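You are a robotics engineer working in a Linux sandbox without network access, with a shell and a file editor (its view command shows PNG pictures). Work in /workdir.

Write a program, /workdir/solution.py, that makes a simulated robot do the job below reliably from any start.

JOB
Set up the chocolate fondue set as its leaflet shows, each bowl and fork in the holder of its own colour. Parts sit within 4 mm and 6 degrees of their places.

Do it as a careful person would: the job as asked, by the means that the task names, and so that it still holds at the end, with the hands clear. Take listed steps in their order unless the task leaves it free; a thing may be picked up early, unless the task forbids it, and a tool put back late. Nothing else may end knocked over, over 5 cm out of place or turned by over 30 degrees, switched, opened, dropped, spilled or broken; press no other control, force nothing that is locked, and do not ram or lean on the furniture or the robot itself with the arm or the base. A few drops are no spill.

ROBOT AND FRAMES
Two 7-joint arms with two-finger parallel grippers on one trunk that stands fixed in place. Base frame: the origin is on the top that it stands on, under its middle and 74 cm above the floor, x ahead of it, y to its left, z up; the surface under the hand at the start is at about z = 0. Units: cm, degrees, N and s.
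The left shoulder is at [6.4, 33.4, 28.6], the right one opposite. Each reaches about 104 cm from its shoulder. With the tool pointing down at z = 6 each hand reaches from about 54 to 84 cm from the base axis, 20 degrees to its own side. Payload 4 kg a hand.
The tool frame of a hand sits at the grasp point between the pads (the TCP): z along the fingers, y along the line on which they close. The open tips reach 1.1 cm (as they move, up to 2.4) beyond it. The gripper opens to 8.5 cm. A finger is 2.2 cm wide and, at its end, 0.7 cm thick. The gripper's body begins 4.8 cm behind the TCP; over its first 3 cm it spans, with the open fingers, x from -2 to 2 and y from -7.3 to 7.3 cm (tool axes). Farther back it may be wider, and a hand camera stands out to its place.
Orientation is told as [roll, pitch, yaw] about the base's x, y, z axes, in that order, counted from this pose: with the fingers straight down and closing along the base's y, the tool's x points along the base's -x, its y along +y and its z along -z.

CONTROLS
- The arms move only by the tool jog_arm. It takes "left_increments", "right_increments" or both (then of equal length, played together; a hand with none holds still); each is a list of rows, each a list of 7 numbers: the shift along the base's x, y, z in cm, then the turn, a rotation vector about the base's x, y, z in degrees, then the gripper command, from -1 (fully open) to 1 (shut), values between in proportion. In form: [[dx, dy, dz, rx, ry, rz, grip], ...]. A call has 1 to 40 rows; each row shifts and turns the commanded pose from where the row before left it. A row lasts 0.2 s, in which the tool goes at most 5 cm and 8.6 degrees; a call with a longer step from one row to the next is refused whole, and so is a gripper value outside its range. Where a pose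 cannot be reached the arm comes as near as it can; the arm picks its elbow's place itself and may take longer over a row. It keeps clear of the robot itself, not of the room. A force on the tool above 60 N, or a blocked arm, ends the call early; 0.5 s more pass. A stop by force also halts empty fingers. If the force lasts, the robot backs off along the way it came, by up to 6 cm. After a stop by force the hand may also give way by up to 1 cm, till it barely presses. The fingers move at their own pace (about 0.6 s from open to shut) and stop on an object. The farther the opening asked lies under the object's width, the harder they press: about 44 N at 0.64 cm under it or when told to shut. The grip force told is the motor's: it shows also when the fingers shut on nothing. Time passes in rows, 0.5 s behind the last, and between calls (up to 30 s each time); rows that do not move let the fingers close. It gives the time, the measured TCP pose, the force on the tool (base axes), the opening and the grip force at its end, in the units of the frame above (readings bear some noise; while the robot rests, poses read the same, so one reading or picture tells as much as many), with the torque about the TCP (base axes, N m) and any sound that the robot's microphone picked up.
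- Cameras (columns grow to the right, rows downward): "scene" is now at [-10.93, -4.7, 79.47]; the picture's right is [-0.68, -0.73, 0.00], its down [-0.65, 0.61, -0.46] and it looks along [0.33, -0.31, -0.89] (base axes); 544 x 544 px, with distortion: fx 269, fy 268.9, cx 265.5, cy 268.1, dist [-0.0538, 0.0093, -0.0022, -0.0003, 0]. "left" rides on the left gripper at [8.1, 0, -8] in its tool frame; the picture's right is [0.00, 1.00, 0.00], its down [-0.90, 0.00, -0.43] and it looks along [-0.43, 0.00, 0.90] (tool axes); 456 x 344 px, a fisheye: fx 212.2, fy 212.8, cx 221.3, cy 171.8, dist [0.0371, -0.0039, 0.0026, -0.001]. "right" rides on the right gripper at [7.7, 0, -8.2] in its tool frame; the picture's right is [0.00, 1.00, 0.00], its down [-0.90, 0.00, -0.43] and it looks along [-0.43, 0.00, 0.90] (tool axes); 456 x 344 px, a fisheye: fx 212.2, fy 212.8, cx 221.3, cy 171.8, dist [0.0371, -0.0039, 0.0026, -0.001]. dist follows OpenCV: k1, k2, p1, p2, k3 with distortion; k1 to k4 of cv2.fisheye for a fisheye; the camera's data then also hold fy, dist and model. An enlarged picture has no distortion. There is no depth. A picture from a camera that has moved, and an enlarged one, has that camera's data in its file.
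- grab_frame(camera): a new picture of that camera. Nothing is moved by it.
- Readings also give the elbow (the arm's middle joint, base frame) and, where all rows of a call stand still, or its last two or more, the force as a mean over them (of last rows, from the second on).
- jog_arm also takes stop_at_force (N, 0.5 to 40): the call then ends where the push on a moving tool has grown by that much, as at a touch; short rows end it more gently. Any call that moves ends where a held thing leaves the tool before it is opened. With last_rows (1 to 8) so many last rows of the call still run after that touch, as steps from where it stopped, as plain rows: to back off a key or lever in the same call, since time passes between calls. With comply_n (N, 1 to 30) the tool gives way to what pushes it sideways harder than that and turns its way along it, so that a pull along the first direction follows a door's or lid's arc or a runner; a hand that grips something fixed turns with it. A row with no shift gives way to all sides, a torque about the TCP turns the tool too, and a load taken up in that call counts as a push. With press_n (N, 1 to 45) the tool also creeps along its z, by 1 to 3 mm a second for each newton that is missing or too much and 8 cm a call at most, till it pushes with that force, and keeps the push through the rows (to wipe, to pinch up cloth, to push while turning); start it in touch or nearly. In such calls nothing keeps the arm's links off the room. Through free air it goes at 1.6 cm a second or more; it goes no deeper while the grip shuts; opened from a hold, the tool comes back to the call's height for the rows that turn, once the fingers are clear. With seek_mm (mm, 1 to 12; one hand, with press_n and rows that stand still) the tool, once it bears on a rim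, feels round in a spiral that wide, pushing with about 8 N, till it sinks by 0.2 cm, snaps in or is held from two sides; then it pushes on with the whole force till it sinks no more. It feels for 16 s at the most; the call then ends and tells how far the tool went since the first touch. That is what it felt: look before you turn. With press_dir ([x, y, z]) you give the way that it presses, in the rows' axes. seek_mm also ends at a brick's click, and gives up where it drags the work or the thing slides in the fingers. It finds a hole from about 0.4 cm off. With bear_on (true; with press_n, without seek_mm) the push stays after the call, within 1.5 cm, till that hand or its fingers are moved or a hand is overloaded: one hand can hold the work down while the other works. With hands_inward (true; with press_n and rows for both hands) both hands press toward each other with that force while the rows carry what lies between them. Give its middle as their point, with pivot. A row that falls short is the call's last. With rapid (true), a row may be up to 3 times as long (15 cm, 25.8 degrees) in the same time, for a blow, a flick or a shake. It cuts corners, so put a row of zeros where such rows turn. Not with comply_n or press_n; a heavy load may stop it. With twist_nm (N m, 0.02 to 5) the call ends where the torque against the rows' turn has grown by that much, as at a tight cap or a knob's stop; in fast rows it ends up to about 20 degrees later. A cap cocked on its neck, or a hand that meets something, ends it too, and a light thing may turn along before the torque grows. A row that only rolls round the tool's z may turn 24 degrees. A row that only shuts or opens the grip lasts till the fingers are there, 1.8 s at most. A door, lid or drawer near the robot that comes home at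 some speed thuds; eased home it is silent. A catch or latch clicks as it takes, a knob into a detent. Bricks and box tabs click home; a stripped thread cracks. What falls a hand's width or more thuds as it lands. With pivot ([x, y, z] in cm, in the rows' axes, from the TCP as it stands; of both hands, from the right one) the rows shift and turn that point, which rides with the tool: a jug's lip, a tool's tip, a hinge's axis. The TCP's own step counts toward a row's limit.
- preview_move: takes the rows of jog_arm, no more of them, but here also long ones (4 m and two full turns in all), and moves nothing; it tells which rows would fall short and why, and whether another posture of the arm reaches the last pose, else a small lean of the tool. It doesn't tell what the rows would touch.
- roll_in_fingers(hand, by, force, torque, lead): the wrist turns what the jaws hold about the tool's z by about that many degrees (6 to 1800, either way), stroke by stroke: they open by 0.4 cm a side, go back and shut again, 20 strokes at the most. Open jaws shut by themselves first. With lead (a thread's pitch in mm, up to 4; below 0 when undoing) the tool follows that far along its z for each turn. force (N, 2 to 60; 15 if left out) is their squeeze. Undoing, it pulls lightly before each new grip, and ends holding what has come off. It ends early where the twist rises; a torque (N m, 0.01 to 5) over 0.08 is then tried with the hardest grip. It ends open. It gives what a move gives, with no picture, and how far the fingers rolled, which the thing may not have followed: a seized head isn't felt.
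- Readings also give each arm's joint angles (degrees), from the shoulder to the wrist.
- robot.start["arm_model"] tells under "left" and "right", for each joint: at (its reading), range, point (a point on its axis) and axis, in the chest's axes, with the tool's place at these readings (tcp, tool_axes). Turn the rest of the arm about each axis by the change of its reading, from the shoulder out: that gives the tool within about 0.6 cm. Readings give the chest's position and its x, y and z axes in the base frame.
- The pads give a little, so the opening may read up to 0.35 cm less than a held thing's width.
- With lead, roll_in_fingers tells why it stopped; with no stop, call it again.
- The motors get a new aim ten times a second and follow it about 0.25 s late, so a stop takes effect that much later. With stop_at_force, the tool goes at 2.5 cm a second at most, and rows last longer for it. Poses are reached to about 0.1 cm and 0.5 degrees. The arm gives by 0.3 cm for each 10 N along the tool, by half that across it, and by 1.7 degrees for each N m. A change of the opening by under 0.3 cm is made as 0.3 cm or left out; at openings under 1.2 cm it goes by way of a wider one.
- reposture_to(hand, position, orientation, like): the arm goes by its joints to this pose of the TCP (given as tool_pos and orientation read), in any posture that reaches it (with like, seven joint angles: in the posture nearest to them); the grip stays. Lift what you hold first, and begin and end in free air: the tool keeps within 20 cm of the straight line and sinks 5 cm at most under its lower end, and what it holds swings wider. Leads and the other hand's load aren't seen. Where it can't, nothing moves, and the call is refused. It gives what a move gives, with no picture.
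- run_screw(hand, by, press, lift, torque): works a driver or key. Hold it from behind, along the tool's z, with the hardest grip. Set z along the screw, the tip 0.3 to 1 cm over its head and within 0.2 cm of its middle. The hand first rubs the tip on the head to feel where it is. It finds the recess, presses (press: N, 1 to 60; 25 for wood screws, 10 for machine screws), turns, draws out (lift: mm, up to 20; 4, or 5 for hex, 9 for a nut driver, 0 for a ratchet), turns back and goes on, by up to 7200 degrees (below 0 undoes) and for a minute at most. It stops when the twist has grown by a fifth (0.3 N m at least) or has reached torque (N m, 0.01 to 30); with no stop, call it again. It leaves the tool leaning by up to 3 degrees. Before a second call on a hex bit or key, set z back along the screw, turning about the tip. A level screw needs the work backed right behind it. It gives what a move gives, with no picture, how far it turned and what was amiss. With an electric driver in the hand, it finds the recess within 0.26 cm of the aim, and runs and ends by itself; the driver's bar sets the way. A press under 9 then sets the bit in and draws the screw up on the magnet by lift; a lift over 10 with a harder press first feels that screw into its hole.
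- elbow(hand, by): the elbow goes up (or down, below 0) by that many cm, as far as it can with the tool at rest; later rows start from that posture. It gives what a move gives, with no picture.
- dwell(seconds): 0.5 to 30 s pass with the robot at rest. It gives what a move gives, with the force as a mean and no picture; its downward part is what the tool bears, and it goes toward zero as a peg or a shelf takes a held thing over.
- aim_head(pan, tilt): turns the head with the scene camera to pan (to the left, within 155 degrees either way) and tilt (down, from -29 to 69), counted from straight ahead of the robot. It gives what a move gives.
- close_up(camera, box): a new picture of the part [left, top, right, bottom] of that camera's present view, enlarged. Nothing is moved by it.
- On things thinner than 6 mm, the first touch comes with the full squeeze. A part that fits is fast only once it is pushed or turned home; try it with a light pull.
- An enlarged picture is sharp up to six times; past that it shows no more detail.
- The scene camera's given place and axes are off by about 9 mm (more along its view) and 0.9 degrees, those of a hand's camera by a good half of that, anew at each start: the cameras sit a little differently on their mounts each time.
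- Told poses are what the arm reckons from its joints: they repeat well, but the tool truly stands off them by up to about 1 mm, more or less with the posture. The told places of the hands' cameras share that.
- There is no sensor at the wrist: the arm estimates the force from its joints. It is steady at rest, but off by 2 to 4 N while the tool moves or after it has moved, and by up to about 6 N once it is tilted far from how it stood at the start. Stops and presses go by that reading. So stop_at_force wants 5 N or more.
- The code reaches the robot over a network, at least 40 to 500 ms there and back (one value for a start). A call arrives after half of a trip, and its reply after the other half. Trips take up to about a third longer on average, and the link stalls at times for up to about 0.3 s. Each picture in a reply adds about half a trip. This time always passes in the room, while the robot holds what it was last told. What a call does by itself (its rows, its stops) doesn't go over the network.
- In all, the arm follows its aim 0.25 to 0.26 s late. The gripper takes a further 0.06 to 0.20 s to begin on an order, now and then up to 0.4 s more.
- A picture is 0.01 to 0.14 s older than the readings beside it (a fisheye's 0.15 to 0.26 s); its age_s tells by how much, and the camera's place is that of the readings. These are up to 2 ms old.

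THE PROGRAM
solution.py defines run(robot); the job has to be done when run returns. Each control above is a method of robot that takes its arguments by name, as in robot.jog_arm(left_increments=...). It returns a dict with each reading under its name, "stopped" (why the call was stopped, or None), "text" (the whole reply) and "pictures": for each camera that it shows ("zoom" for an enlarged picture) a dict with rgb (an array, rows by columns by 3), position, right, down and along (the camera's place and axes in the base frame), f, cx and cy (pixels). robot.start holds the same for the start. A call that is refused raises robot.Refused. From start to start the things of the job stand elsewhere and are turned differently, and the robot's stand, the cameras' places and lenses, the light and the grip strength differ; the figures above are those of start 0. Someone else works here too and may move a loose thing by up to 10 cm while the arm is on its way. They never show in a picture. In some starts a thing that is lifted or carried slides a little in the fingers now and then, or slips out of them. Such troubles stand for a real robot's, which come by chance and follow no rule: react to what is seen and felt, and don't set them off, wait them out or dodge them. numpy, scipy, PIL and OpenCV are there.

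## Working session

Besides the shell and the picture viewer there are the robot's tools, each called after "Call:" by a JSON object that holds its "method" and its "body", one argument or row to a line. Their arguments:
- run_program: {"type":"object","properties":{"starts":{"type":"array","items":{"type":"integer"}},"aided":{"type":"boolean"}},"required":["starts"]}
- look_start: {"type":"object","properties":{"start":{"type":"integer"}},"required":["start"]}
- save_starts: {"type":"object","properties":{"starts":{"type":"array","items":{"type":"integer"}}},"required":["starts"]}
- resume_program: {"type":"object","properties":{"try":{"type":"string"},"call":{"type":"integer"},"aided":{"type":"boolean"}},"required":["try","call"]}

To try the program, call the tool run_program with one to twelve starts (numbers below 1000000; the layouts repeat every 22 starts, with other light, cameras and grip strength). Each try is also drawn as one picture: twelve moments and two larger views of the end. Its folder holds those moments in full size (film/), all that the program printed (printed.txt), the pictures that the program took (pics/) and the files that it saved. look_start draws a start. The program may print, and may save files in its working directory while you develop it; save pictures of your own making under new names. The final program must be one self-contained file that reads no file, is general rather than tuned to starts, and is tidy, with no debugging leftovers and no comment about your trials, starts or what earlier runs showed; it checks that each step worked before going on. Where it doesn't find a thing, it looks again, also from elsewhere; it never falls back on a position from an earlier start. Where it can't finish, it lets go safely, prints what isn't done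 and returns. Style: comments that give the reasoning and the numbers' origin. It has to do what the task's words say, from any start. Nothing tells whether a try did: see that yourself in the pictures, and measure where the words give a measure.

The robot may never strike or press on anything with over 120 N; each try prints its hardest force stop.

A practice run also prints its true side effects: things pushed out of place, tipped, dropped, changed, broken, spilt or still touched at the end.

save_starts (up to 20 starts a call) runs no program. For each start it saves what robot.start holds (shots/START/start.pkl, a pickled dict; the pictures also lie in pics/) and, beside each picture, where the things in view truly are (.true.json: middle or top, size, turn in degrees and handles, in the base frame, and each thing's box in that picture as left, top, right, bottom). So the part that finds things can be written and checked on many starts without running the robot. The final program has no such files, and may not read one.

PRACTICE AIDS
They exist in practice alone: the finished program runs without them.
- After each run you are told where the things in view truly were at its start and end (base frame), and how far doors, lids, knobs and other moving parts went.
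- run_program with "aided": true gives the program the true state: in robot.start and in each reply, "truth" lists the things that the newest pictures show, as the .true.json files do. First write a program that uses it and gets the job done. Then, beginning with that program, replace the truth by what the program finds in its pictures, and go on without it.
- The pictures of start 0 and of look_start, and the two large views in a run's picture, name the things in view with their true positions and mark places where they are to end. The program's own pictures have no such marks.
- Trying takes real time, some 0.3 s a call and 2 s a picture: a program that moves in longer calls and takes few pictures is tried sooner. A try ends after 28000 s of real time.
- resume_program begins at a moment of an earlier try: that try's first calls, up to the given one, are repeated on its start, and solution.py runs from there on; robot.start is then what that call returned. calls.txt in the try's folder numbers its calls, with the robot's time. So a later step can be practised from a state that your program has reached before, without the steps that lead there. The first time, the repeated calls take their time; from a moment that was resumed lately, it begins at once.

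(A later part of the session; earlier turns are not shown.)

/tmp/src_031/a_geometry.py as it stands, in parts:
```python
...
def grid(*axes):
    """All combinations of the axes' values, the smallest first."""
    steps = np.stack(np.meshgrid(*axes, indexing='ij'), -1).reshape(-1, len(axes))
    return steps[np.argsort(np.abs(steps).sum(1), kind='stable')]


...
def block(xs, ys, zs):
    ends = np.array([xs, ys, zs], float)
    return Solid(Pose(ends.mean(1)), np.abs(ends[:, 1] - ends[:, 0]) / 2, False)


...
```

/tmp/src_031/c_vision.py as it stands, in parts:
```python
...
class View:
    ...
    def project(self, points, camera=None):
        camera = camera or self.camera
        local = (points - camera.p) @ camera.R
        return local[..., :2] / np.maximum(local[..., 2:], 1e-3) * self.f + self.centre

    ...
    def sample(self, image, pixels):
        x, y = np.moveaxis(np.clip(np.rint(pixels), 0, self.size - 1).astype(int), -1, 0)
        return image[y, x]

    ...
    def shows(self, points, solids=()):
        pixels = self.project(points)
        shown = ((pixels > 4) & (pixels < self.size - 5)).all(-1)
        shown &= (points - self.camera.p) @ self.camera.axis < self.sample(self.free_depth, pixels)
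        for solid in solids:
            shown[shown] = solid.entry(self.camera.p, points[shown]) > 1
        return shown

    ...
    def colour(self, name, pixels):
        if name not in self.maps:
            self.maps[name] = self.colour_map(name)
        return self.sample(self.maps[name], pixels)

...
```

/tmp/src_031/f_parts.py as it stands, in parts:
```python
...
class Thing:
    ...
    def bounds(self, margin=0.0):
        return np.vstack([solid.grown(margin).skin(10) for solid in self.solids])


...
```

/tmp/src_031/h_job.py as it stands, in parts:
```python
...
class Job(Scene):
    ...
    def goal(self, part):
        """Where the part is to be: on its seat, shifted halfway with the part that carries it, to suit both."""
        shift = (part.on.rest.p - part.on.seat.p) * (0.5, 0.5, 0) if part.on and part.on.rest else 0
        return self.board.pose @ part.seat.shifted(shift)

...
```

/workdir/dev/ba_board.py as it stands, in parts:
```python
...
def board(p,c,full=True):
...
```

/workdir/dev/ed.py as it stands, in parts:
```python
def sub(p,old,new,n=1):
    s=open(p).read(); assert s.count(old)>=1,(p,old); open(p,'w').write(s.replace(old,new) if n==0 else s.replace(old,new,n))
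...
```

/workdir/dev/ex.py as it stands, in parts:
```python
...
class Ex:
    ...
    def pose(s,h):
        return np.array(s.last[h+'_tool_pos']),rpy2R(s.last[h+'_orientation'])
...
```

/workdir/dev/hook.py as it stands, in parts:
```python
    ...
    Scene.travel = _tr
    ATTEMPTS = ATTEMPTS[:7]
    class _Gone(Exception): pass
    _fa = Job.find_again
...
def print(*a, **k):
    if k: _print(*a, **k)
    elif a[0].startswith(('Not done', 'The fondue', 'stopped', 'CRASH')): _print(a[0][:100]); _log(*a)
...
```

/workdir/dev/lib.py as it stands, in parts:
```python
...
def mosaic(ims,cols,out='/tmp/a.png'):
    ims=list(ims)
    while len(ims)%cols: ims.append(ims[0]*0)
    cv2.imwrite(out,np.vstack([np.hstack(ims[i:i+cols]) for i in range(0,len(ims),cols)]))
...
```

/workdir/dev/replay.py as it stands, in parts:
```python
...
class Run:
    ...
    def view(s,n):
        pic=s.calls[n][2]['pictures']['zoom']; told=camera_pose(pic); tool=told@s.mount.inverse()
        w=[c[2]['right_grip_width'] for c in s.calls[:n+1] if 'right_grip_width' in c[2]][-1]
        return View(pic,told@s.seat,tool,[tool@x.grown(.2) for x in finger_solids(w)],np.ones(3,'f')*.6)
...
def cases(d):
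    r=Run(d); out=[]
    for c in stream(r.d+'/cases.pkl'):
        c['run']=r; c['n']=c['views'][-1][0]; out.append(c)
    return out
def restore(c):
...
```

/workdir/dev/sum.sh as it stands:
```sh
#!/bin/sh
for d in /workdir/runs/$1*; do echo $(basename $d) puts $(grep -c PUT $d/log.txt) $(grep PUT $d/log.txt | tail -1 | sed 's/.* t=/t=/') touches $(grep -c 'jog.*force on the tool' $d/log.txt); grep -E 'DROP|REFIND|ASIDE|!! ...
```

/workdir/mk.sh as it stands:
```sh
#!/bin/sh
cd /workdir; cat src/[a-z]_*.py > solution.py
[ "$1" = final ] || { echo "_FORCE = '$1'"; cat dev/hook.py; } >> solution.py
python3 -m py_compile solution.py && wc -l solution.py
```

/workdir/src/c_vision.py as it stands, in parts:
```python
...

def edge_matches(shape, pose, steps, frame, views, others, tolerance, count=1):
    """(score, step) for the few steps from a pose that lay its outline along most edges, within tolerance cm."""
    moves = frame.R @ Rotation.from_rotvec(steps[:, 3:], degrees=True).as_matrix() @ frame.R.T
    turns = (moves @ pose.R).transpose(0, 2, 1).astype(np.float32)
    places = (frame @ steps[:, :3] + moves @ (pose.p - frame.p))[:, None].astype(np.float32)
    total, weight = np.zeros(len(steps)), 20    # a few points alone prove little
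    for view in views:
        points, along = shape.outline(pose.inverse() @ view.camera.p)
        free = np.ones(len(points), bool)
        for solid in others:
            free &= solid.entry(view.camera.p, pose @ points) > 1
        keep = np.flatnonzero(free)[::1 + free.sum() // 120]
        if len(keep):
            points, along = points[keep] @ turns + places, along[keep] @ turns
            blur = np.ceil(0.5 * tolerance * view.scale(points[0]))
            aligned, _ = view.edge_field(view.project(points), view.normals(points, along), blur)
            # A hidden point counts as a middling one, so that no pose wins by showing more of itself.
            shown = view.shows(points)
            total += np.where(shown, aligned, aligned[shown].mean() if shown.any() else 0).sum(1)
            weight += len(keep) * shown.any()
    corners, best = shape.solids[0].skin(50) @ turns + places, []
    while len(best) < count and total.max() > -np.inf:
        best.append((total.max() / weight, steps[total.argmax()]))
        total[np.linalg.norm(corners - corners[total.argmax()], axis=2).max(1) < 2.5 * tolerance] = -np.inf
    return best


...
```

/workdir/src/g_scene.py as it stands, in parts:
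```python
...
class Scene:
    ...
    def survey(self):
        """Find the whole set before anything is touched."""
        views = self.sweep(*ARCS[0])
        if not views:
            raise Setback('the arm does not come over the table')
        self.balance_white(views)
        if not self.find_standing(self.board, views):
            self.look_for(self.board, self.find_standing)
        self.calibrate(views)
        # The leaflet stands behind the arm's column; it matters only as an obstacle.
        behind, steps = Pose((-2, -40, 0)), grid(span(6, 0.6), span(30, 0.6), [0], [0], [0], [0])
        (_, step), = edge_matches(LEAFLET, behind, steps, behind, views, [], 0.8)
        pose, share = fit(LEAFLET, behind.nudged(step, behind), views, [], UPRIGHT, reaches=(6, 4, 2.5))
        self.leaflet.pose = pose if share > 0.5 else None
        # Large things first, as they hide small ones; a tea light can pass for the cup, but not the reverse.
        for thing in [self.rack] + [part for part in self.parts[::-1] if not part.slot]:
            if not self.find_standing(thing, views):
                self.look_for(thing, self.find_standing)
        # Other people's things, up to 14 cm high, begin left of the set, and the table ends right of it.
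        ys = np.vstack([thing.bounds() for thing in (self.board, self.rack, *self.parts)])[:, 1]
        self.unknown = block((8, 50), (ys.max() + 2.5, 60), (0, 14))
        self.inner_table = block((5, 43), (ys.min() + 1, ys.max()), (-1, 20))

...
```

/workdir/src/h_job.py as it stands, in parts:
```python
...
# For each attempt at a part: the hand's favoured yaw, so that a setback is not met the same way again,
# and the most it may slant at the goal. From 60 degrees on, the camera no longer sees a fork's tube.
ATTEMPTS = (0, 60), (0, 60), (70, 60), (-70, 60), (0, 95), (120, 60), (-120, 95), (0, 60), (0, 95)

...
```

```bash
cd /workdir; cat src/e_arm.py
```

```text
class Setback(Exception):
    """A step did not work out; the part is looked for and the step is tried again."""


class Arm:
    """The right arm with its gripper and camera. It reaches the whole set alone."""

    def __init__(self, robot):
        start = robot.start
        self.robot, self.readings, self.lens = robot, start, start['pictures']['right']
        self.aim, self.opening = tool_pose(start), FULL_OPENING
        joints = np.array(start['arm_model']['right']['point'])
        self.shoulder = np.r_[joints[0, :2], joints[1, 2]] + start['chest position']
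        self.fixed = fixed_solids(self.shoulder)
        self.told_mounts = [self.aim.inverse() @ camera_pose(self.lens)]
        self.seat, self.white = Pose(), None    # the camera's offset from its told place; the table's colour

    # ---- reach

    def posture(self, tool):
        """Elbow and wrist with the elbow up, and the wrist's distance, bend and roll."""
        wrist = tool.p - HAND_LENGTH * tool.axis
        out = wrist - self.shoulder
        far = np.linalg.norm(out)
        along = (UPPER_ARM ** 2 - FOREARM ** 2 + far ** 2) / (2 * far)
        rise = np.sqrt(max(UPPER_ARM ** 2 - along ** 2, 0))
        elbow = self.shoulder + along * unit(out) + rise * unit(UP - out * out[2] / far ** 2)
        hinge = np.cross(tool.axis, wrist - elbow) @ tool.R
        roll = np.degrees(np.arctan2(-hinge[0], hinge[1]))
        return elbow, wrist, far, angle_between(wrist - elbow, tool.axis), roll

    def strain(self, tool):
        """0 for an easy pose, 1 or more at the limits.

        The elbow folds to a wrist distance of 24.3 cm and stretches to 73; the wrist bends by 117
        degrees, is singular when straight, and rolls by 175, of which the elbow's swivel takes 30.
        The elbow would meet the wall behind the table at x = -17, and it may swivel 6 cm that way.
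        """
        elbow, wrist, far, bend, roll = self.posture(tool)
        return max((29 - far) / 3.5, (far - 65) / 6, (22 - bend) / 12, (bend - 100) / 10, (abs(roll) - 110) / 35,
                   (20 - np.linalg.norm((wrist - self.shoulder)[:2])) / 6, (-5 - elbow[0]) / 4, 0)

    def body(self, tool, opening, load=np.zeros((0, 3))):
        """Points on the hand, on its load and round the forearm."""
        elbow, wrist = self.posture(tool)[:2]
        forearm = Pose(wrist, swing(UP, elbow - wrist)) @ FOREARM_POINTS
        return np.vstack([tool @ hand_points(opening), tool @ load, forearm])

    def polar(self, tool):
        """A pose as (radius, azimuth, height, yaw) round the arm's column, and its lean.

        The yaw counts from the camera being outside, where the last joint is in mid range.
        """
        out = tool.p - self.shoulder
        facing = heading(tool.R[:, 1]) - 90
        place = np.array([np.hypot(*out[:2]), heading(out), tool.p[2], wrap(facing - heading(out) - 180)])
        return place, turn(z=-facing) @ tool.R

    def from_polar(self, place, lean):
        radius, azimuth, height, yaw = place
        return Pose(turn(z=azimuth) @ (radius, 0, height) + self.shoulder * (1, 1, 0),
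                    turn(z=azimuth + yaw + 180) @ lean)

    def arch(self, end, height, bulge, upright):
        """A way that rises to a height, swings round the column that much farther out, and sinks."""
        (a, lean_a), (b, lean_b) = self.polar(self.aim), self.polar(end)
        roll = self.readings['right_joint angles'][6]
        a[3] = roll + wrap(a[3] - roll)
        tops = [(np.array([v[0] + bulge, v[1], max(height, v[2]), v[3]]), FINGERS_DOWN if upright else lean)
                for v, lean in ((a, lean_a), (b, lean_b))]
        corners = [(a, lean_a), *tops, (b, lean_b)]
        path = [self.aim]
        for (u, lean_u), (v, lean_v) in zip(corners, corners[1:]):
            lean = turn_vector(lean_v @ lean_u.T)
            dr, da, dz, dyaw = v - u
            length = np.linalg.norm([dr, np.radians(da) * max(u[0], v[0]), dz])
            count = int(np.ceil(max(length / 2.5, abs(da + dyaw) / 8, np.linalg.norm(lean) / 5) - 1e-6))
            path += [self.from_polar(u + s * (v - u), turn(*s * lean) @ lean_u)
                     for s in np.arange(1, count + 1) / max(count, 1)]
        return path

    def route(self, end, solids, opening, load=np.zeros((0, 3))):
        """The lowest and shortest arch to a pose that keeps 2 cm from everything, or what it can."""
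        def room(path):
            return gaps(np.vstack([self.body(tool, opening, load) for tool in path]), solids, 2.0)

        allowed = max(1, self.strain(self.aim), self.strain(end)) + 0.05
        # Loose things may have been moved meanwhile, so the empty hand passes over the tallest, the
        # pot. A load is carried low and 7 cm inside the table's edge, where a fall does least harm.
        floor = max(min(self.aim.p[2], end.p[2]), 0 if len(load) else 10)
        farthest = max(40, self.aim.p[0] + 1, end.p[0] + 1) if len(load) else np.inf
        arches = grid(np.arange(0, 45 - floor, 2.0), np.arange(-12, 25, 4.0), (0, 10))
        arches = arches[np.argsort(np.abs(arches) @ (2, 1, 1), kind='stable')]
        at_ends = room([self.aim, end])
        for margin in (2.0, 1.0, 0.5):
            for rise, bulge, upright in arches:
                path = self.arch(end, floor + rise, bulge, upright)
                if (all(tool.p[0] <= farthest and self.strain(tool) <= allowed for tool in path)
                        and (room(path) >= np.minimum(margin, at_ends) - 0.3).all()):
                    return path
        raise Setback('there is no free way')

    # ---- moving

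    def jog(self, rows, **options):
        """Run rows of shift and turn; False if they ended early."""
        grip = 1 - 2 * self.opening / FULL_OPENING
        for first in range(0, len(rows), 40):
            self.readings = self.robot.jog_arm(
                right_increments=[[*map(float, row), grip] for row in rows[first:first + 40]], **options)
            if self.readings['stopped'] or 'out of reach' in self.readings['text']:
                self.aim = self.tool
                return False
        return True

    @property
    def tool(self):
        return tool_pose(self.readings)

    def follow(self, path, pace=3.5, **options):
        """Run along poses at up to pace cm a row, easing in and out; False if it ended early."""
        path = [self.aim, *path]
        efforts = [max(np.linalg.norm(b.p - a.p) / pace, np.linalg.norm(turn_vector(b.R @ a.R.T)) / (2 * pace))
                   for a, b in zip(path, path[1:])]
        marks = np.cumsum([0, *efforts]) + 1e-9 * np.arange(len(path))
        ease = max(1.0, pace)    # rows to full speed, which makes 25 cm/s2
        speeds = np.ones(1)
        while speeds.sum() < marks[-1]:
            steps = np.arange(1, len(speeds) + 2)
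            speeds = np.minimum(1, np.minimum(steps, steps[::-1]) / ease)
        rows, last = [], self.aim
        for at in np.interp(np.cumsum(speeds) / speeds.sum() * marks[-1], marks, np.arange(len(path))):
            i = min(int(at), len(path) - 2)
            pose = between(path[i], path[i + 1], at - i)
            rows.append(np.r_[pose.p - last.p, turn_vector(pose.R @ last.R.T)])
            last = pose
        self.aim = path[-1]
        return self.jog(rows, **options)

    def move(self, *path, pace=2.0):
        if not self.follow(path, pace):
            raise Setback(self.readings['stopped'] or 'the arm fell short')

    def traverse(self, path, pace):
        """Follow a route in legs, raising the elbow after each, since it sags sideways in a swing.

        The legs are short beside the column, where a sagging elbow would meet the wall.
        """
        swung = abs(self.polar(path[-1])[0][1] - self.polar(path[0])[0][1])
        most = 70 if path[-1].p[0] > self.shoulder[0] else 15
        for leg in np.array_split(path, min(len(path), 1 + swung // most)):
            self.move(*leg, pace=pace)
            for _ in range(5):    # 0.8 cm under its top, the elbow has swivelled by 15 to 20 degrees
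                if self.posture(self.aim)[0][2] - self.readings['right_elbow'][2] > 0.8:
                    self.readings = self.robot.elbow(hand='right', by=20)

    @property
    def is_wound(self):
        """While the upper arm is upright, its two turning joints can creep round against each other."""
        return abs(self.readings['right_joint angles'][2]) > 90

    def unwind(self):
        """Turn both back. With the upper arm about upright, this hardly moves the hand."""
        _, azimuth, _, yaw = self.polar(self.aim)[0]
        with suppress(self.robot.Refused):    # the arm then goes on as it is
            self.readings = self.robot.reposture_to(
                hand='right', position=self.readings['right_tool_pos'], orientation=self.readings['right_orientation'],
                like=[float(azimuth), 7, 0, 82, 0, 92, float(yaw)])    # the plain posture on the high arc
        self.aim = self.tool

    def touch(self, *path, pace):
        """Go along poses till something is touched; False if it was.

        The force reading errs by up to 4 N either way in motion, so 7 N is the lightest touch that tells.
        """
        return self.follow(path, pace, stop_at_force=7)

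    def feel(self, *path, pace):
        """Like touch, downward, but a stop counts only if it comes again, which a false alarm does not."""
        stop = np.inf
        while not self.touch(*path, pace=pace):
            last, stop = stop, self.tool.p[2]
            if last - stop < 0.4 or stop - path[-1].p[2] < 0.5:
                return False
            path = [pose for pose in path if pose.p[2] < stop]
        return True

    def wipe(self, shift):
        """Draw the fingertips along while they press down with 8 N, and lift them off."""
        self.follow([self.aim.shifted(shift)], 0.4, press_n=8, press_dir=[0, 0, -1])
        self.set_opening(self.opening + 0.6)
        self.move(self.aim.shifted(3 * UP))
        self.aim = self.tool    # pressing has shifted the commanded pose

    def set_opening(self, opening):
        self.opening = float(np.clip(opening, 0, FULL_OPENING))
        self.jog([np.zeros(6)])

    @property
    def width(self):
        return self.readings['right_grip_width']

    # ---- looking

    @property
    def told_mount(self):
        """The camera's told place on the tool; single readings scatter by 0.1 degrees."""
        mean = Rotation.from_matrix([mount.R for mount in self.told_mounts]).mean()
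        return Pose(np.mean([mount.p for mount in self.told_mounts], 0), mean.as_matrix())

    def box_round(self, points):
        """The square of the fisheye picture that holds the points."""
        local = (self.aim @ self.told_mount @ self.seat).inverse() @ points
        angle = np.arctan2(np.hypot(local[:, 0], local[:, 1]), local[:, 2])
        bent = angle * np.polyval([*self.lens['dist'][::-1], 1], angle ** 2)
        pixels = unit(local[:, :2]) * bent[:, None] * self.lens['f'] + (self.lens['cx'], self.lens['cy'])
        size = np.array(self.lens['rgb'].shape[1::-1])
        size[1] = min(size[1], 280)    # lower down there is only the hand
        low, high = np.clip(pixels.min(0), 0, size), np.clip(pixels.max(0), 0, size)
        half = np.clip((high - low).max() / 2, 40, 140)    # sharp to six times, undistorted to 90 degrees
        middle = np.clip((low + high) / 2, half, size - half)
        return [int(v) for v in (*middle - half, *middle + half)]

    def look(self, *regions):
        """A view of each set of points; None stands for the wide view past the fingers."""
        # The arm creeps on after a move, and a picture is 0.25 s older than its told pose.
        self.readings = self.robot.dwell(seconds=0.8)
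        views = []
        for points in regions:
            box = [int(self.lens['cx']) - 140, 0, int(self.lens['cx']) + 140, 250]
            reply = self.robot.close_up(camera='right', box=box if points is None else self.box_round(points))
            picture = reply['pictures']['zoom']
            told = camera_pose(picture)
            self.told_mounts.append(self.tool.inverse() @ told)
            tool = told @ self.told_mount.inverse()
            screens = [tool @ solid.grown(0.2) for solid in finger_solids(self.width)] + self.fixed
            views.append(View(picture, told @ self.seat, tool, screens, self.white))
        return views


def park_left_arm(robot):
    """Swing the left arm about its own column till it points straight ahead, out of the way."""
    start = robot.start
    axis = np.array(start['arm_model']['left']['point'][0]) + start['chest position']
    out = (np.array(start['left_tool_pos']) - axis) * (1, 1, 0)
    count = int(abs(heading(out)) / 3.5) + 1    # 3.5 degrees keep a row under 5 cm at full reach
    step = -heading(out) / count
    places = [turn(z=i * step) @ out for i in range(count + 1)]
    robot.jog_arm(left_increments=[[*map(float, b - a), 0, 0, float(step), -1] for a, b in zip(places, places[1:])])
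```

```bash
cd /workdir; cat > /tmp/ortho.py <<'EOF'
import sys;sys.path.insert(0,'/workdir/dev')
from replay import *
ims=[]
for d in sys.argv[1:]:
    cs=cases(d)
    c=[c for c in cs if c['kind']=='find_standing' and c['name']=='rack'][0]
    j,thing,V=restore(c)
    c2=[c for c in cs if c['kind']=='measure'][0]
    j2,_,_=restore(c2)
    ymax=j2.unknown.pose.p[1]-j2.unknown.half[1]-2.5
    xs=np.arange(50,0,-0.25); ys=np.arange(15,-45,-0.25)
    P=grid(xs,ys,[0])
    row=[]
    for v in V[2:5]:
        col=v.sample(v.rgb,v.project(P))*v.shows(P)[:,None]
        im=(255*col.reshape(len(xs),len(ys),3)[...,::-1]**0.8).astype(np.uint8).copy()
        k=int((15-ymax-2.5)/0.25); im[:,k]=(255,0,255)
        row.append(im)
    ims+=row
    print(d,len(V),ymax,[v.camera.p for v in V])
mosaic(ims,6)
EOF
python3 /tmp/ortho.py 031_start24 031_start27 031_start38 031_start42 031_start43 031_start55
```

```text
031_start24 8 -16.405969939222842 [array([ 25.  , -72.97,  49.11]), array([ 43.67, -56.11,  49.07]), array([ 50.3, -32.6,  49.1]), array([43.43, -9.23, 49.08]), array([24.43,  7.24, 49.09]), array([ 37.75, -45.28,  36.99]), array([ 37.13, -58.03,  37.01]), array([ 25.  , -61.84,  36.96])]
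031_start27 8 7.09432163484685 [array([ 24.56, -73.36,  49.19]), array([ 43.56, -56.69,  49.16]), array([ 50.4 , -33.17,  49.17]), array([43.82, -9.56, 49.09]), array([25.04,  7.13, 49.15]), array([ 28.65, -20.42,  37.25]), array([ 36.8 , -30.51,  37.26]), array([ 30.16, -41.56,  37.23])]
031_start38 8 -2.662366688236183 [array([ 24.53, -73.18,  48.55]), array([ 43.4 , -56.54,  48.6 ]), array([ 50.21, -33.07,  48.55]), array([43.62, -9.63, 48.55]), array([24.73,  7.07, 48.54]), array([ 32.11, -31.25,  36.5 ]), array([ 35.37, -43.54,  36.51]), array([ 24.91, -50.78,  36.45])]
031_start42 8 -2.0666436506597208 [array([ 24.66, -72.49,  48.44]), array([ 43.22, -55.98,  48.48]), array([ 49.68, -32.8 ,  48.41]), array([43.01, -9.69, 48.41]), array([24.26,  6.74, 48.44]), array([ 32.35, -33.9 ,  36.37]), array([ 34.85, -45.77,  36.41]), array([ 24.56, -52.17,  36.39])]
031_start43 8 -0.8116603763874153 [array([ 24.69, -72.58,  47.98]), array([ 43.15, -56.02,  47.97]), array([ 49.74, -32.84,  47.98]), array([43.09, -9.66, 47.93]), array([24.37,  6.76, 47.93]), array([ 32.49, -32.91,  35.9 ]), array([ 35.43, -44.64,  35.83]), array([ 25.41, -51.34,  35.83])]
031_start55 8 -0.6018629577272847 [array([ 24.96, -73.29,  48.64]), array([ 43.83, -56.39,  48.6 ]), array([ 50.49, -32.77,  48.66]), array([43.71, -9.24, 48.52]), array([24.53,  7.44, 48.64]), array([ 34.63, -31.01,  36.47]), array([ 38.69, -43.39,  36.54]), array([ 28.44, -51.46,  36.48])]
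```

View /tmp/a.png

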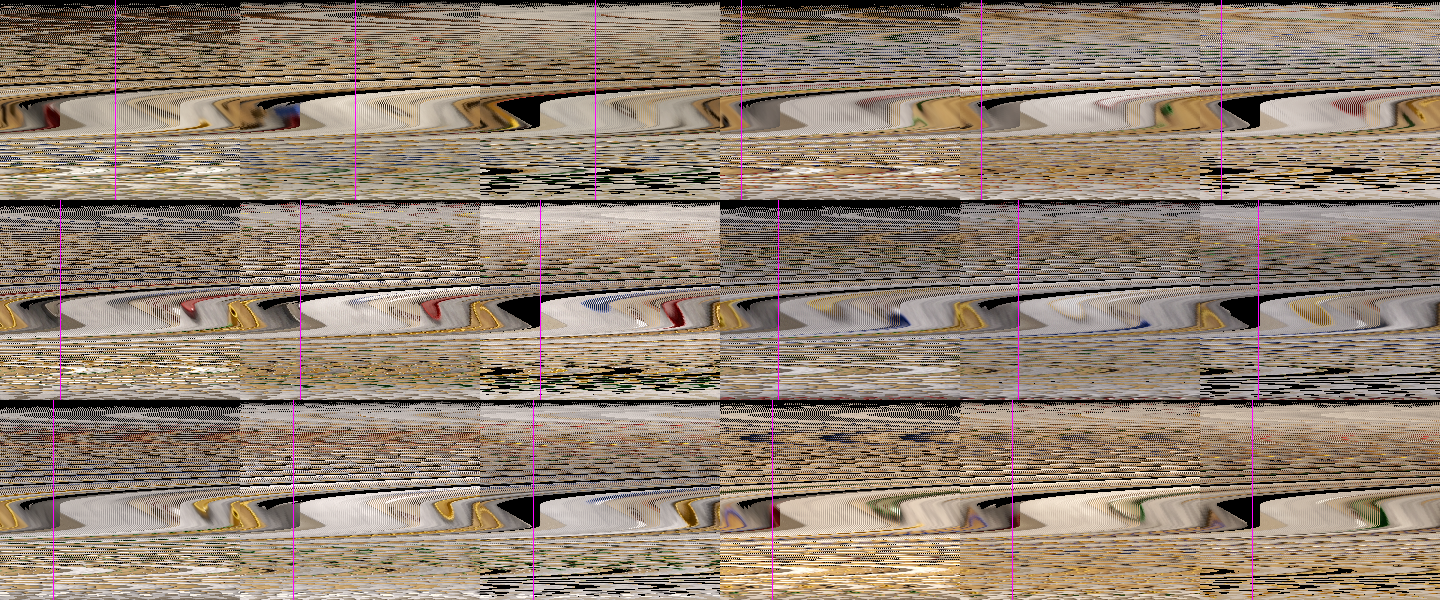

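```bash
cd /workdir; grep -n "def grid" -A4 src/a_geometry.py; sed -i 's/P=grid(xs,ys,\[0\])/P=np.array([(x,y,0) for x in xs for y in ys])/' /tmp/ortho.py; python3 /tmp/ortho.py 031_start24 031_start27 031_start38 031_start42 031_start43 031_start55 >/dev/null
```

```text
45:def grid(*axes):
46-    """All combinations of the axes' values, the smallest first."""
47-    steps = np.stack(np.meshgrid(*axes, indexing='ij'), -1).reshape(-1, len(axes))
48-    return steps[np.argsort(np.abs(steps).sum(1), kind='stable')]
49-
```

View /tmp/a.png

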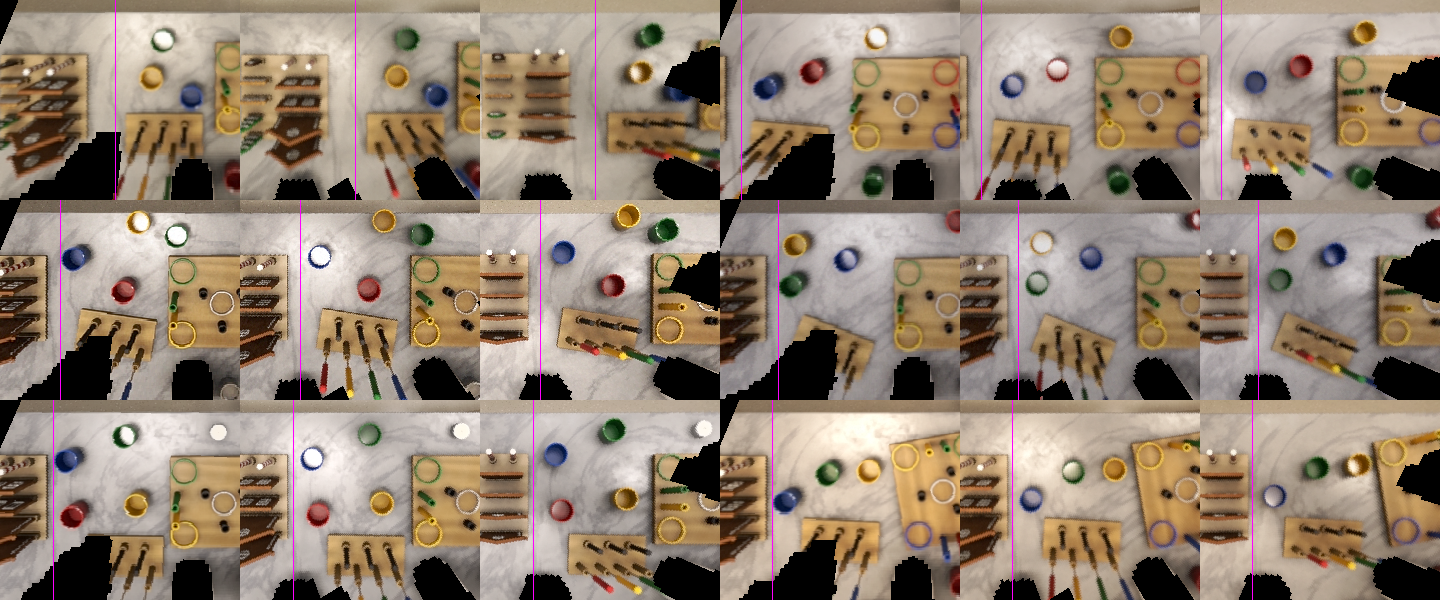

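```bash
cd /workdir; cat > /tmp/e1.py <<'EOF'
import sys; sys.path.insert(0,'dev')
from ed import *
sub(J,'''        # Other people's things, up to 14 cm high, begin left of the set, and the table ends right of it.
        ys = np.vstack([thing.bounds() for thing in (self.board, self.rack, *self.parts)])[:, 1]
        self.unknown = block((8, 50), (ys.max() + 2.5, 60), (0, 14))
''','''        # Other people's things begin left of the set, and the table ends right of it.
        ys = np.vstack([thing.bounds() for thing in (self.board, self.rack, *self.parts)])[:, 1]
        self.unknown, self.unbare = room_left_of(ys.max() + 2.5), room_left_of(bare_until(ys.max() + 2.5, views))
''')
EOF
cat dev/ed.py; cat > /tmp/bare.py <<'EOF'
import sys;sys.path.insert(0,'/workdir/dev')
from replay import *
def bare_until(y, views):
    out=[]
    for y in np.arange(y, 22, 0.5):
        strip = grid(np.arange(8, 45), [y], [0])
        bare = np.max([view.colour('plain', view.project(strip)) * view.shows(strip) for view in views], 0)
        out.append(int((bare<0.5).sum()))
    return out
for d in sorted(glob.glob('/workdir/runs/02[5-8]_*')+glob.glob('/workdir/runs/03*')):
    d=d.split('/')[-1]
    try: cs=cases(d)
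    except Exception as e: continue
    try: c=[c for c in cs if c['kind']=='find_standing' and c['name']=='rack'][0]
    except IndexError: continue
    j,thing,V=restore(c)
    c2=[c for c in cs if c['kind']=='measure'][0]
    j2,_,_=restore(c2)
    y=j2.unknown.pose.p[1]-j2.unknown.half[1]
    print(d,'%.1f'%y,bare_until(y,V)[:30])
EOF
python3 /tmp/bare.py
```

```text
def sub(p,old,new,n=1):
    s=open(p).read(); assert s.count(old)>=1,(p,old); open(p,'w').write(s.replace(old,new) if n==0 else s.replace(old,new,n))
def cut(p,a,b,new):
    s=open(p).read(); i=s.index(a); j=s.index(b,i) if b else len(s); open(p,'w').write(s[:i]+new+s[j:])
A,B,C,D,E,F,G,J=['/workdir/src/'+n+'.py' for n in 'a_geometry b_set c_vision d_hand e_arm f_parts g_scene h_job'.split()]
H='/workdir/dev/hook.py'
025_start13 -2.8 [0, 0, 0, 0, 0, 0, 0, 0, 0, 0, 0, 0, 0, 3, 11, 12, 16, 15, 15, 16, 15, 16, 13, 15, 13, 10, 13, 14, 12, 14]
025_start15 1.7 [0, 0, 0, 5, 13, 10, 18, 12, 13, 13, 14, 13, 12, 11, 11, 11, 10, 13, 12, 10, 11, 11, 11, 11, 9, 9, 9, 11, 6, 10]
025_start16 -0.1 [0, 0, 0, 0, 0, 0, 0, 2, 12, 13, 16, 15, 18, 18, 15, 15, 16, 13, 12, 13, 10, 15, 16, 16, 12, 12, 15, 13, 12, 11]
025_start19 8.1 [0, 0, 0, 0, 0, 0, 0, 0, 0, 0, 1, 8, 15, 15, 14, 15, 15, 15, 12, 13, 12, 16, 14, 16, 15, 15, 18, 17]
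026_start24 -13.9 [0, 0, 0, 0, 0, 0, 0, 0, 0, 0, 0, 0, 0, 0, 0, 7, 14, 13, 17, 19, 18, 16, 16, 13, 10, 13, 12, 15, 14, 14]
026_start25 -7.6 [0, 0, 1, 11, 15, 15, 16, 18, 17, 17, 14, 11, 12, 12, 14, 15, 17, 13, 15, 15, 12, 9, 11, 14, 15, 13, 12, 10, 11, 13]
026_start26 11.1 [0, 0, 0, 0, 0, 7, 14, 15, 15, 13, 16, 16, 15, 14, 17, 15, 20, 19, 17, 17, 19, 18]
026_start27 9.6 [0, 0, 0, 0, 0, 0, 0, 0, 3, 12, 16, 16, 20, 18, 20, 19, 19, 21, 18, 18, 17, 17, 19, 18, 16]
026_start28 1.3 [0, 0, 0, 0, 0, 2, 12, 12, 10, 13, 14, 13, 12, 14, 11, 12, 11, 10, 12, 10, 13, 13, 12, 12, 12, 12, 10, 9, 9, 6]
026_start29 -3.0 [0, 0, 0, 5, 9, 7, 10, 11, 12, 13, 12, 6, 8, 9, 9, 9, 7, 9, 10, 10, 10, 11, 7, 6, 9, 5, 6, 3, 2, 5]
026_start30 10.4 [0, 0, 0, 0, 0, 0, 0, 13, 15, 16, 19, 17, 19, 19, 17, 20, 17, 21, 19, 17, 16, 19, 19, 18]
026_start31 2.4 [0, 0, 10, 14, 18, 19, 20, 20, 21, 19, 18, 16, 14, 14, 14, 12, 13, 13, 13, 13, 14, 14, 15, 14, 15, 14, 14, 16, 14, 14]
026_start32 3.1 [0, 0, 2, 2, 2, 2, 8, 9, 10, 11, 6, 7, 7, 8, 9, 9, 9, 11, 11, 11, 10, 10, 4, 6, 5, 4, 2, 3, 4, 7]
026_start33 1.9 [0, 0, 0, 4, 16, 16, 20, 20, 21, 19, 16, 17, 16, 17, 15, 12, 14, 16, 14, 15, 16, 11, 15, 13, 11, 14, 15, 14, 14, 14]
028_start34 0.5 [0, 0, 0, 0, 0, 0, 2, 13, 16, 19, 19, 19, 17, 19, 18, 17, 16, 14, 14, 13, 14, 15, 20, 16, 14, 12, 14, 10, 14, 13]
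028_start35 -3.0 [0, 0, 0, 0, 0, 0, 0, 0, 0, 0, 0, 0, 0, 10, 18, 19, 20, 18, 16, 16, 14, 14, 14, 14, 14, 11, 8, 12, 13, 12]
028_start36 -6.4 [0, 0, 0, 0, 0, 0, 0, 0, 0, 0, 3, 5, 6, 10, 10, 12, 9, 10, 8, 7, 9, 7, 9, 8, 9, 9, 10, 8, 9, 6]
028_start37 1.7 [0, 0, 0, 0, 9, 10, 12, 17, 17, 16, 15, 16, 15, 15, 12, 13, 9, 11, 12, 14, 12, 14, 10, 11, 11, 10, 12, 12, 12, 14]
028_start38 -0.1 [0, 0, 0, 0, 0, 0, 0, 1, 5, 4, 9, 10, 13, 13, 12, 13, 12, 13, 10, 13, 11, 11, 13, 12, 12, 11, 11, 12, 10, 6]
028_start39 -7.6 [0, 0, 4, 8, 9, 12, 16, 16, 16, 15, 13, 12, 9, 11, 11, 13, 12, 9, 9, 8, 10, 9, 13, 13, 12, 9, 8, 5, 7, 9]
028_start40 7.2 [0, 0, 0, 0, 0, 0, 0, 0, 0, 0, 0, 0, 0, 13, 18, 20, 17, 18, 17, 15, 19, 14, 16, 16, 15, 18, 16, 17, 19, 15]
028_start41 8.2 [0, 0, 0, 0, 0, 0, 0, 0, 0, 0, 0, 5, 9, 11, 14, 13, 15, 17, 16, 14, 17, 17, 19, 18, 18, 18, 18, 16]
028_start44 -3.0 [0, 0, 0, 0, 0, 0, 0, 0, 0, 0, 0, 0, 0, 1, 3, 7, 5, 7, 9, 12, 13, 11, 11, 9, 7, 8, 8, 9, 11, 12]
028_start45 1.2 [0, 0, 0, 0, 12, 18, 18, 20, 21, 20, 19, 19, 17, 17, 16, 16, 14, 12, 12, 12, 12, 13, 15, 14, 13, 15, 13, 15, 16, 16]
028_start46 -14.0 [0, 0, 0, 0, 0, 0, 0, 0, 0, 0, 0, 0, 0, 0, 0, 2, 9, 8, 10, 12, 11, 10, 10, 6, 5, 5, 6, 8, 5, 8]
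028_start47 -7.5 [0, 0, 0, 7, 6, 11, 15, 10, 10, 7, 6, 6, 7, 6, 6, 7, 7, 7, 6, 6, 6, 6, 7, 8, 8, 6, 5, 3, 2, 2]
030_start24 -13.9 [0, 0, 0, 0, 0, 0, 0, 0, 0, 0, 0, 0, 0, 0, 0, 9, 12, 14, 17, 18, 17, 16, 15, 13, 11, 12, 13, 14, 14, 12]
030_start27 9.6 [0, 0, 0, 0, 0, 0, 0, 0, 3, 12, 15, 16, 20, 19, 20, 21, 21, 22, 18, 19, 16, 19, 19, 18, 17]
030_start33 1.9 [0, 0, 0, 7, 14, 15, 21, 20, 19, 20, 17, 19, 18, 16, 16, 13, 15, 16, 16, 15, 16, 15, 16, 16, 15, 15, 15, 15, 16, 14]
030_start38 -0.1 [0, 0, 0, 0, 0, 0, 0, 3, 7, 6, 11, 9, 10, 13, 10, 11, 11, 10, 11, 10, 10, 11, 13, 15, 13, 9, 11, 11, 9, 5]
031_start24 -13.9 [0, 0, 0, 0, 0, 0, 0, 0, 0, 0, 0, 0, 0, 0, 0, 9, 12, 13, 17, 19, 18, 16, 15, 12, 11, 13, 12, 14, 16, 13]
031_start27 9.6 [0, 0, 0, 0, 0, 0, 0, 0, 3, 13, 15, 17, 19, 20, 20, 19, 21, 22, 18, 18, 15, 17, 18, 20, 18]
031_start38 -0.2 [0, 0, 0, 0, 0, 0, 0, 1, 6, 7, 10, 9, 11, 13, 9, 13, 12, 9, 9, 11, 9, 9, 14, 13, 13, 11, 10, 13, 8, 7]
031_start42 0.4 [0, 0, 0, 0, 0, 0, 0, 3, 6, 9, 7, 14, 15, 14, 14, 11, 11, 11, 10, 9, 10, 11, 14, 10, 13, 14, 11, 9, 6, 5]
031_start43 1.7 [0, 0, 0, 0, 6, 7, 8, 9, 10, 12, 14, 14, 14, 14, 12, 11, 10, 12, 14, 15, 14, 11, 11, 13, 12, 9, 9, 9, 6, 6]
031_start55 1.9 [0, 0, 0, 3, 10, 13, 16, 17, 20, 21, 20, 20, 18, 16, 15, 11, 16, 16, 16, 16, 12, 13, 13, 14, 10, 9, 10, 8, 9, 7]
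```

```bash
cd /workdir; cat > /tmp/e1.py <<'EOF'
import sys; sys.path.insert(0,'dev')
from ed import *
sub(G,'''        # Other people's things, up to 14 cm high, begin left of the set, and the table ends right of it.
        ys = np.vstack([thing.bounds() for thing in (self.board, self.rack, *self.parts)])[:, 1]
        self.unknown = block((8, 50), (ys.max() + 2.5, 60), (0, 14))
        self.inner_table = block((5, 43), (ys.min() + 1, ys.max()), (-1, 20))
''','''        # The table ends right of the set. Left of it, where it stops being bare, stand other people's
        # things, up to 14 cm high.
        ys = np.vstack([thing.bounds() for thing in (self.board, self.rack, *self.parts)])[:, 1]
        left = ys.max() + 2.5
        while is_bare(grid(np.arange(8, 45), [left + 1], [0]), views):
            left += 0.5
        self.unknown = block((8, 50), (left, 60), (0, 14))
        self.inner_table = block((5, 43), (ys.min() + 1, left - 2.5), (-1, 20))
''')
sub(C,'''def edge_matches(''','''def is_bare(places, views):
    """Whether each place on the table shows its grey in one view or another."""
    return np.max([view.colour('plain', view.project(places)) * view.shows(places) for view in views], 0).min() > 0.5


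def edge_matches(''')
sub(J,'''# and the most it may slant at the goal. From 60 degrees on, the camera no longer sees a fork's tube.
ATTEMPTS = (0, 60), (0, 60), (70, 60), (-70, 60), (0, 95), (120, 60), (-120, 95), (0, 60), (0, 95)''',
'''# and the most it may slant at the goal. From 75 degrees on, the camera sees little of the board.
ATTEMPTS = (0, 75), (0, 75), (70, 75), (-70, 75), (0, 95), (120, 75), (-120, 95), (0, 75), (0, 95)''')
EOF
python3 /tmp/e1.py; sed -i 's/    ATTEMPTS = ATTEMPTS\[:7\]\n//' dev/hook.py; python3 - <<'EOF'
import sys; sys.path.insert(0,'/workdir/dev')
from ed import *
sub(H,'    ATTEMPTS = ATTEMPTS[:7]\n','')
EOF
./mk.sh 'leg 3|red fork|green fork'; awk 'length>120' src/*.py; dev/sum.sh 031_start24 170 | tail -60
```

```text
1901 solution.py
031_start24 puts 10 t=1195 touches 14
   [leg 3 #113]  DROP
   [leg 3 #113]  !! Setback in travel : FORCED the held thing left the tool
   [leg 3 #113]  REFIND leg 3 True #143 [ 22.58 -19.8 0.62] tilt 89.8 [([31.3, -47.1, 5.4], 0), ([23.4, -51.5, 5.4], 0), ([25.0, -16.9, 0.6], 90)] cpu 15.8
   [leg 3 #143]  !! Setback in take : there is no room to take it
   [leg 3 #143]  REFIND leg 3 True #162 [ 27.46 -14.06 0.57] tilt 90.0 [([31.3, -47.1, 5.4], 0), ([23.4, -51.5, 5.4], 0), ([25.0, -16.9, 0.6], 90)] cpu 11.2
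   [leg 3 #162]  !! Setback in take : there is no room to take it
   [leg 3 #162]  REFIND leg 3 True #185 [ 27.44 -14.11 0.57] tilt 90.0 [([31.3, -47.1, 5.4], 0), ([23.4, -51.5, 5.4], 0), ([25.0, -16.9, 0.6], 90)] cpu 13.4
   [leg 3 #185]  !! Setback in take : there is no room to take it
   [leg 3 #185]  REFIND leg 3 True #203 [ 22.65 -19.8 0.13] tilt 85.6 [([31.3, -47.1, 5.4], 0), ([23.4, -51.5, 5.4], 0), ([25.0, -16.9, 0.6], 90)] cpu 12.3
   [leg 3 #203]  !! Setback in take : there is no room to take it
   [leg 3 #203]  REFIND leg 3 True #221 [ 27.47 -14.07 0.61] tilt 90.0 [([31.3, -47.1, 5.4], 0), ([23.4, -51.5, 5.4], 0), ([25.0, -16.9, 0.6], 90)] cpu 13.7
   [leg 3 #221]  !! Setback in take : there is no room to take it
   [leg 3 #221]  REFIND leg 3 True #239 [ 27.47 -14.09 0.61] tilt 90.0 [([31.3, -47.1, 5.4], 0), ([23.4, -51.5, 5.4], 0), ([25.0, -16.9, 0.6], 90)] cpu 12.6
   [leg 3 #239]  !! Setback in take : there is no room to take it
   [leg 3 #239]  !! GAVE UP leg 3 t=548
   [red fork #353]  DROP
   [red fork #353]  !! Setback in travel : FORCED the held thing left the tool
   [red fork #353]  REFIND red fork True #383 [ 23.12 -26.64 0.6 ] tilt 90.0 [([30.7, -27.7, 0.6], 90)] cpu 6.4
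   [red fork #383]  !! Setback in hover : it cannot be set in as it is held
   [red fork #383]  ASIDE -90 40.3 [ 18.25 -70.33 0.88] tilt 90.0 cpu 1.2
   [red fork #383]  REFIND red fork True #416 [ 18.23 -70.24 0.6 ] tilt 90.0 [([25.9, -70.3, 0.6], 90)] cpu 6.6
   [red fork #416]  !! Setback in hover : it cannot be set in as it is held
   [red fork #416]  ASIDE -90 39.8 [ 18.25 -70.33 0.89] tilt 90.0 cpu 1.1
   [red fork #416]  REFIND red fork True #450 [ 18.12 -70.38 0.6 ] tilt 90.0 [([25.8, -70.3, 0.6], 90)] cpu 6.3
   [red fork #450]  !! Setback in hover : it cannot be set in as it is held
   [red fork #450]  ASIDE -90 12.3 [ 18.25 -70.33 0.87] tilt 90.0 cpu 1.3
   [red fork #450]  REFIND red fork True #483 [ 18.21 -70.41 0.6 ] tilt 90.0 [([25.9, -70.3, 0.6], 90)] cpu 6.0
   [red fork #483]  !! Setback in take : it is not where it was
   [red fork #483]  REFIND red fork True #510 [ 22.99 -66.78 0.6 ] tilt 90.0 [([30.7, -66.9, 0.6], 90)] cpu 5.7
   [red fork #510]  !! Setback in take : the fingers did not close on it
   [red fork #510]  REFIND red fork True #538 [ 22.99 -66.65 0.6 ] tilt 90.0 [([30.7, -66.9, 0.6], 90)] cpu 6.5
   [red fork #538]  !! Setback in take : there is no room to take it
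   [red fork #538]  !! GAVE UP red fork t=1154
   [green fork #574]  DROP
   [green fork #574]  !! Setback in travel : FORCED the held thing left the tool
   [green fork #574]  REFIND green fork True #603 [ 19.39 -22.94 1.2 ] tilt 92.4 [([25.6, -18.4, 0.8], 92)] cpu 5.7
   [green fork #603]  !! Setback in take : there is no room to take it
   [green fork #603]  REFIND green fork True #621 [ 19.39 -22.97 1.2 ] tilt 92.4 [([25.6, -18.4, 0.8], 92)] cpu 5.5
   [green fork #621]  !! Setback in take : there is no room to take it
   [green fork #621]  REFIND green fork True #639 [ 19.43 -22.98 1.25] tilt 92.6 [([25.6, -18.4, 0.8], 92)] cpu 4.9
   [green fork #639]  !! Setback in take : there is no room to take it
   [green fork #639]  REFIND green fork True #657 [ 19.4 -22.94 1.16] tilt 92.3 [([25.6, -18.4, 0.8], 92)] cpu 5.5
   [green fork #657]  !! Setback in take : there is no room to take it
   [green fork #657]  REFIND green fork True #675 [ 19.49 -23.1 -0.21] tilt 88.1 [([25.6, -18.4, 0.8], 92)] cpu 5.4
   [green fork #675]  !! Setback in take : there is no room to take it
   [green fork #675]  REFIND green fork True #693 [ 19.39 -22.96 1.21] tilt 92.5 [([25.6, -18.4, 0.8], 92)] cpu 5.0
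   [green fork #693]  !! Setback in take : there is no room to take it
   [green fork #693]  !! GAVE UP green fork t=1470
```

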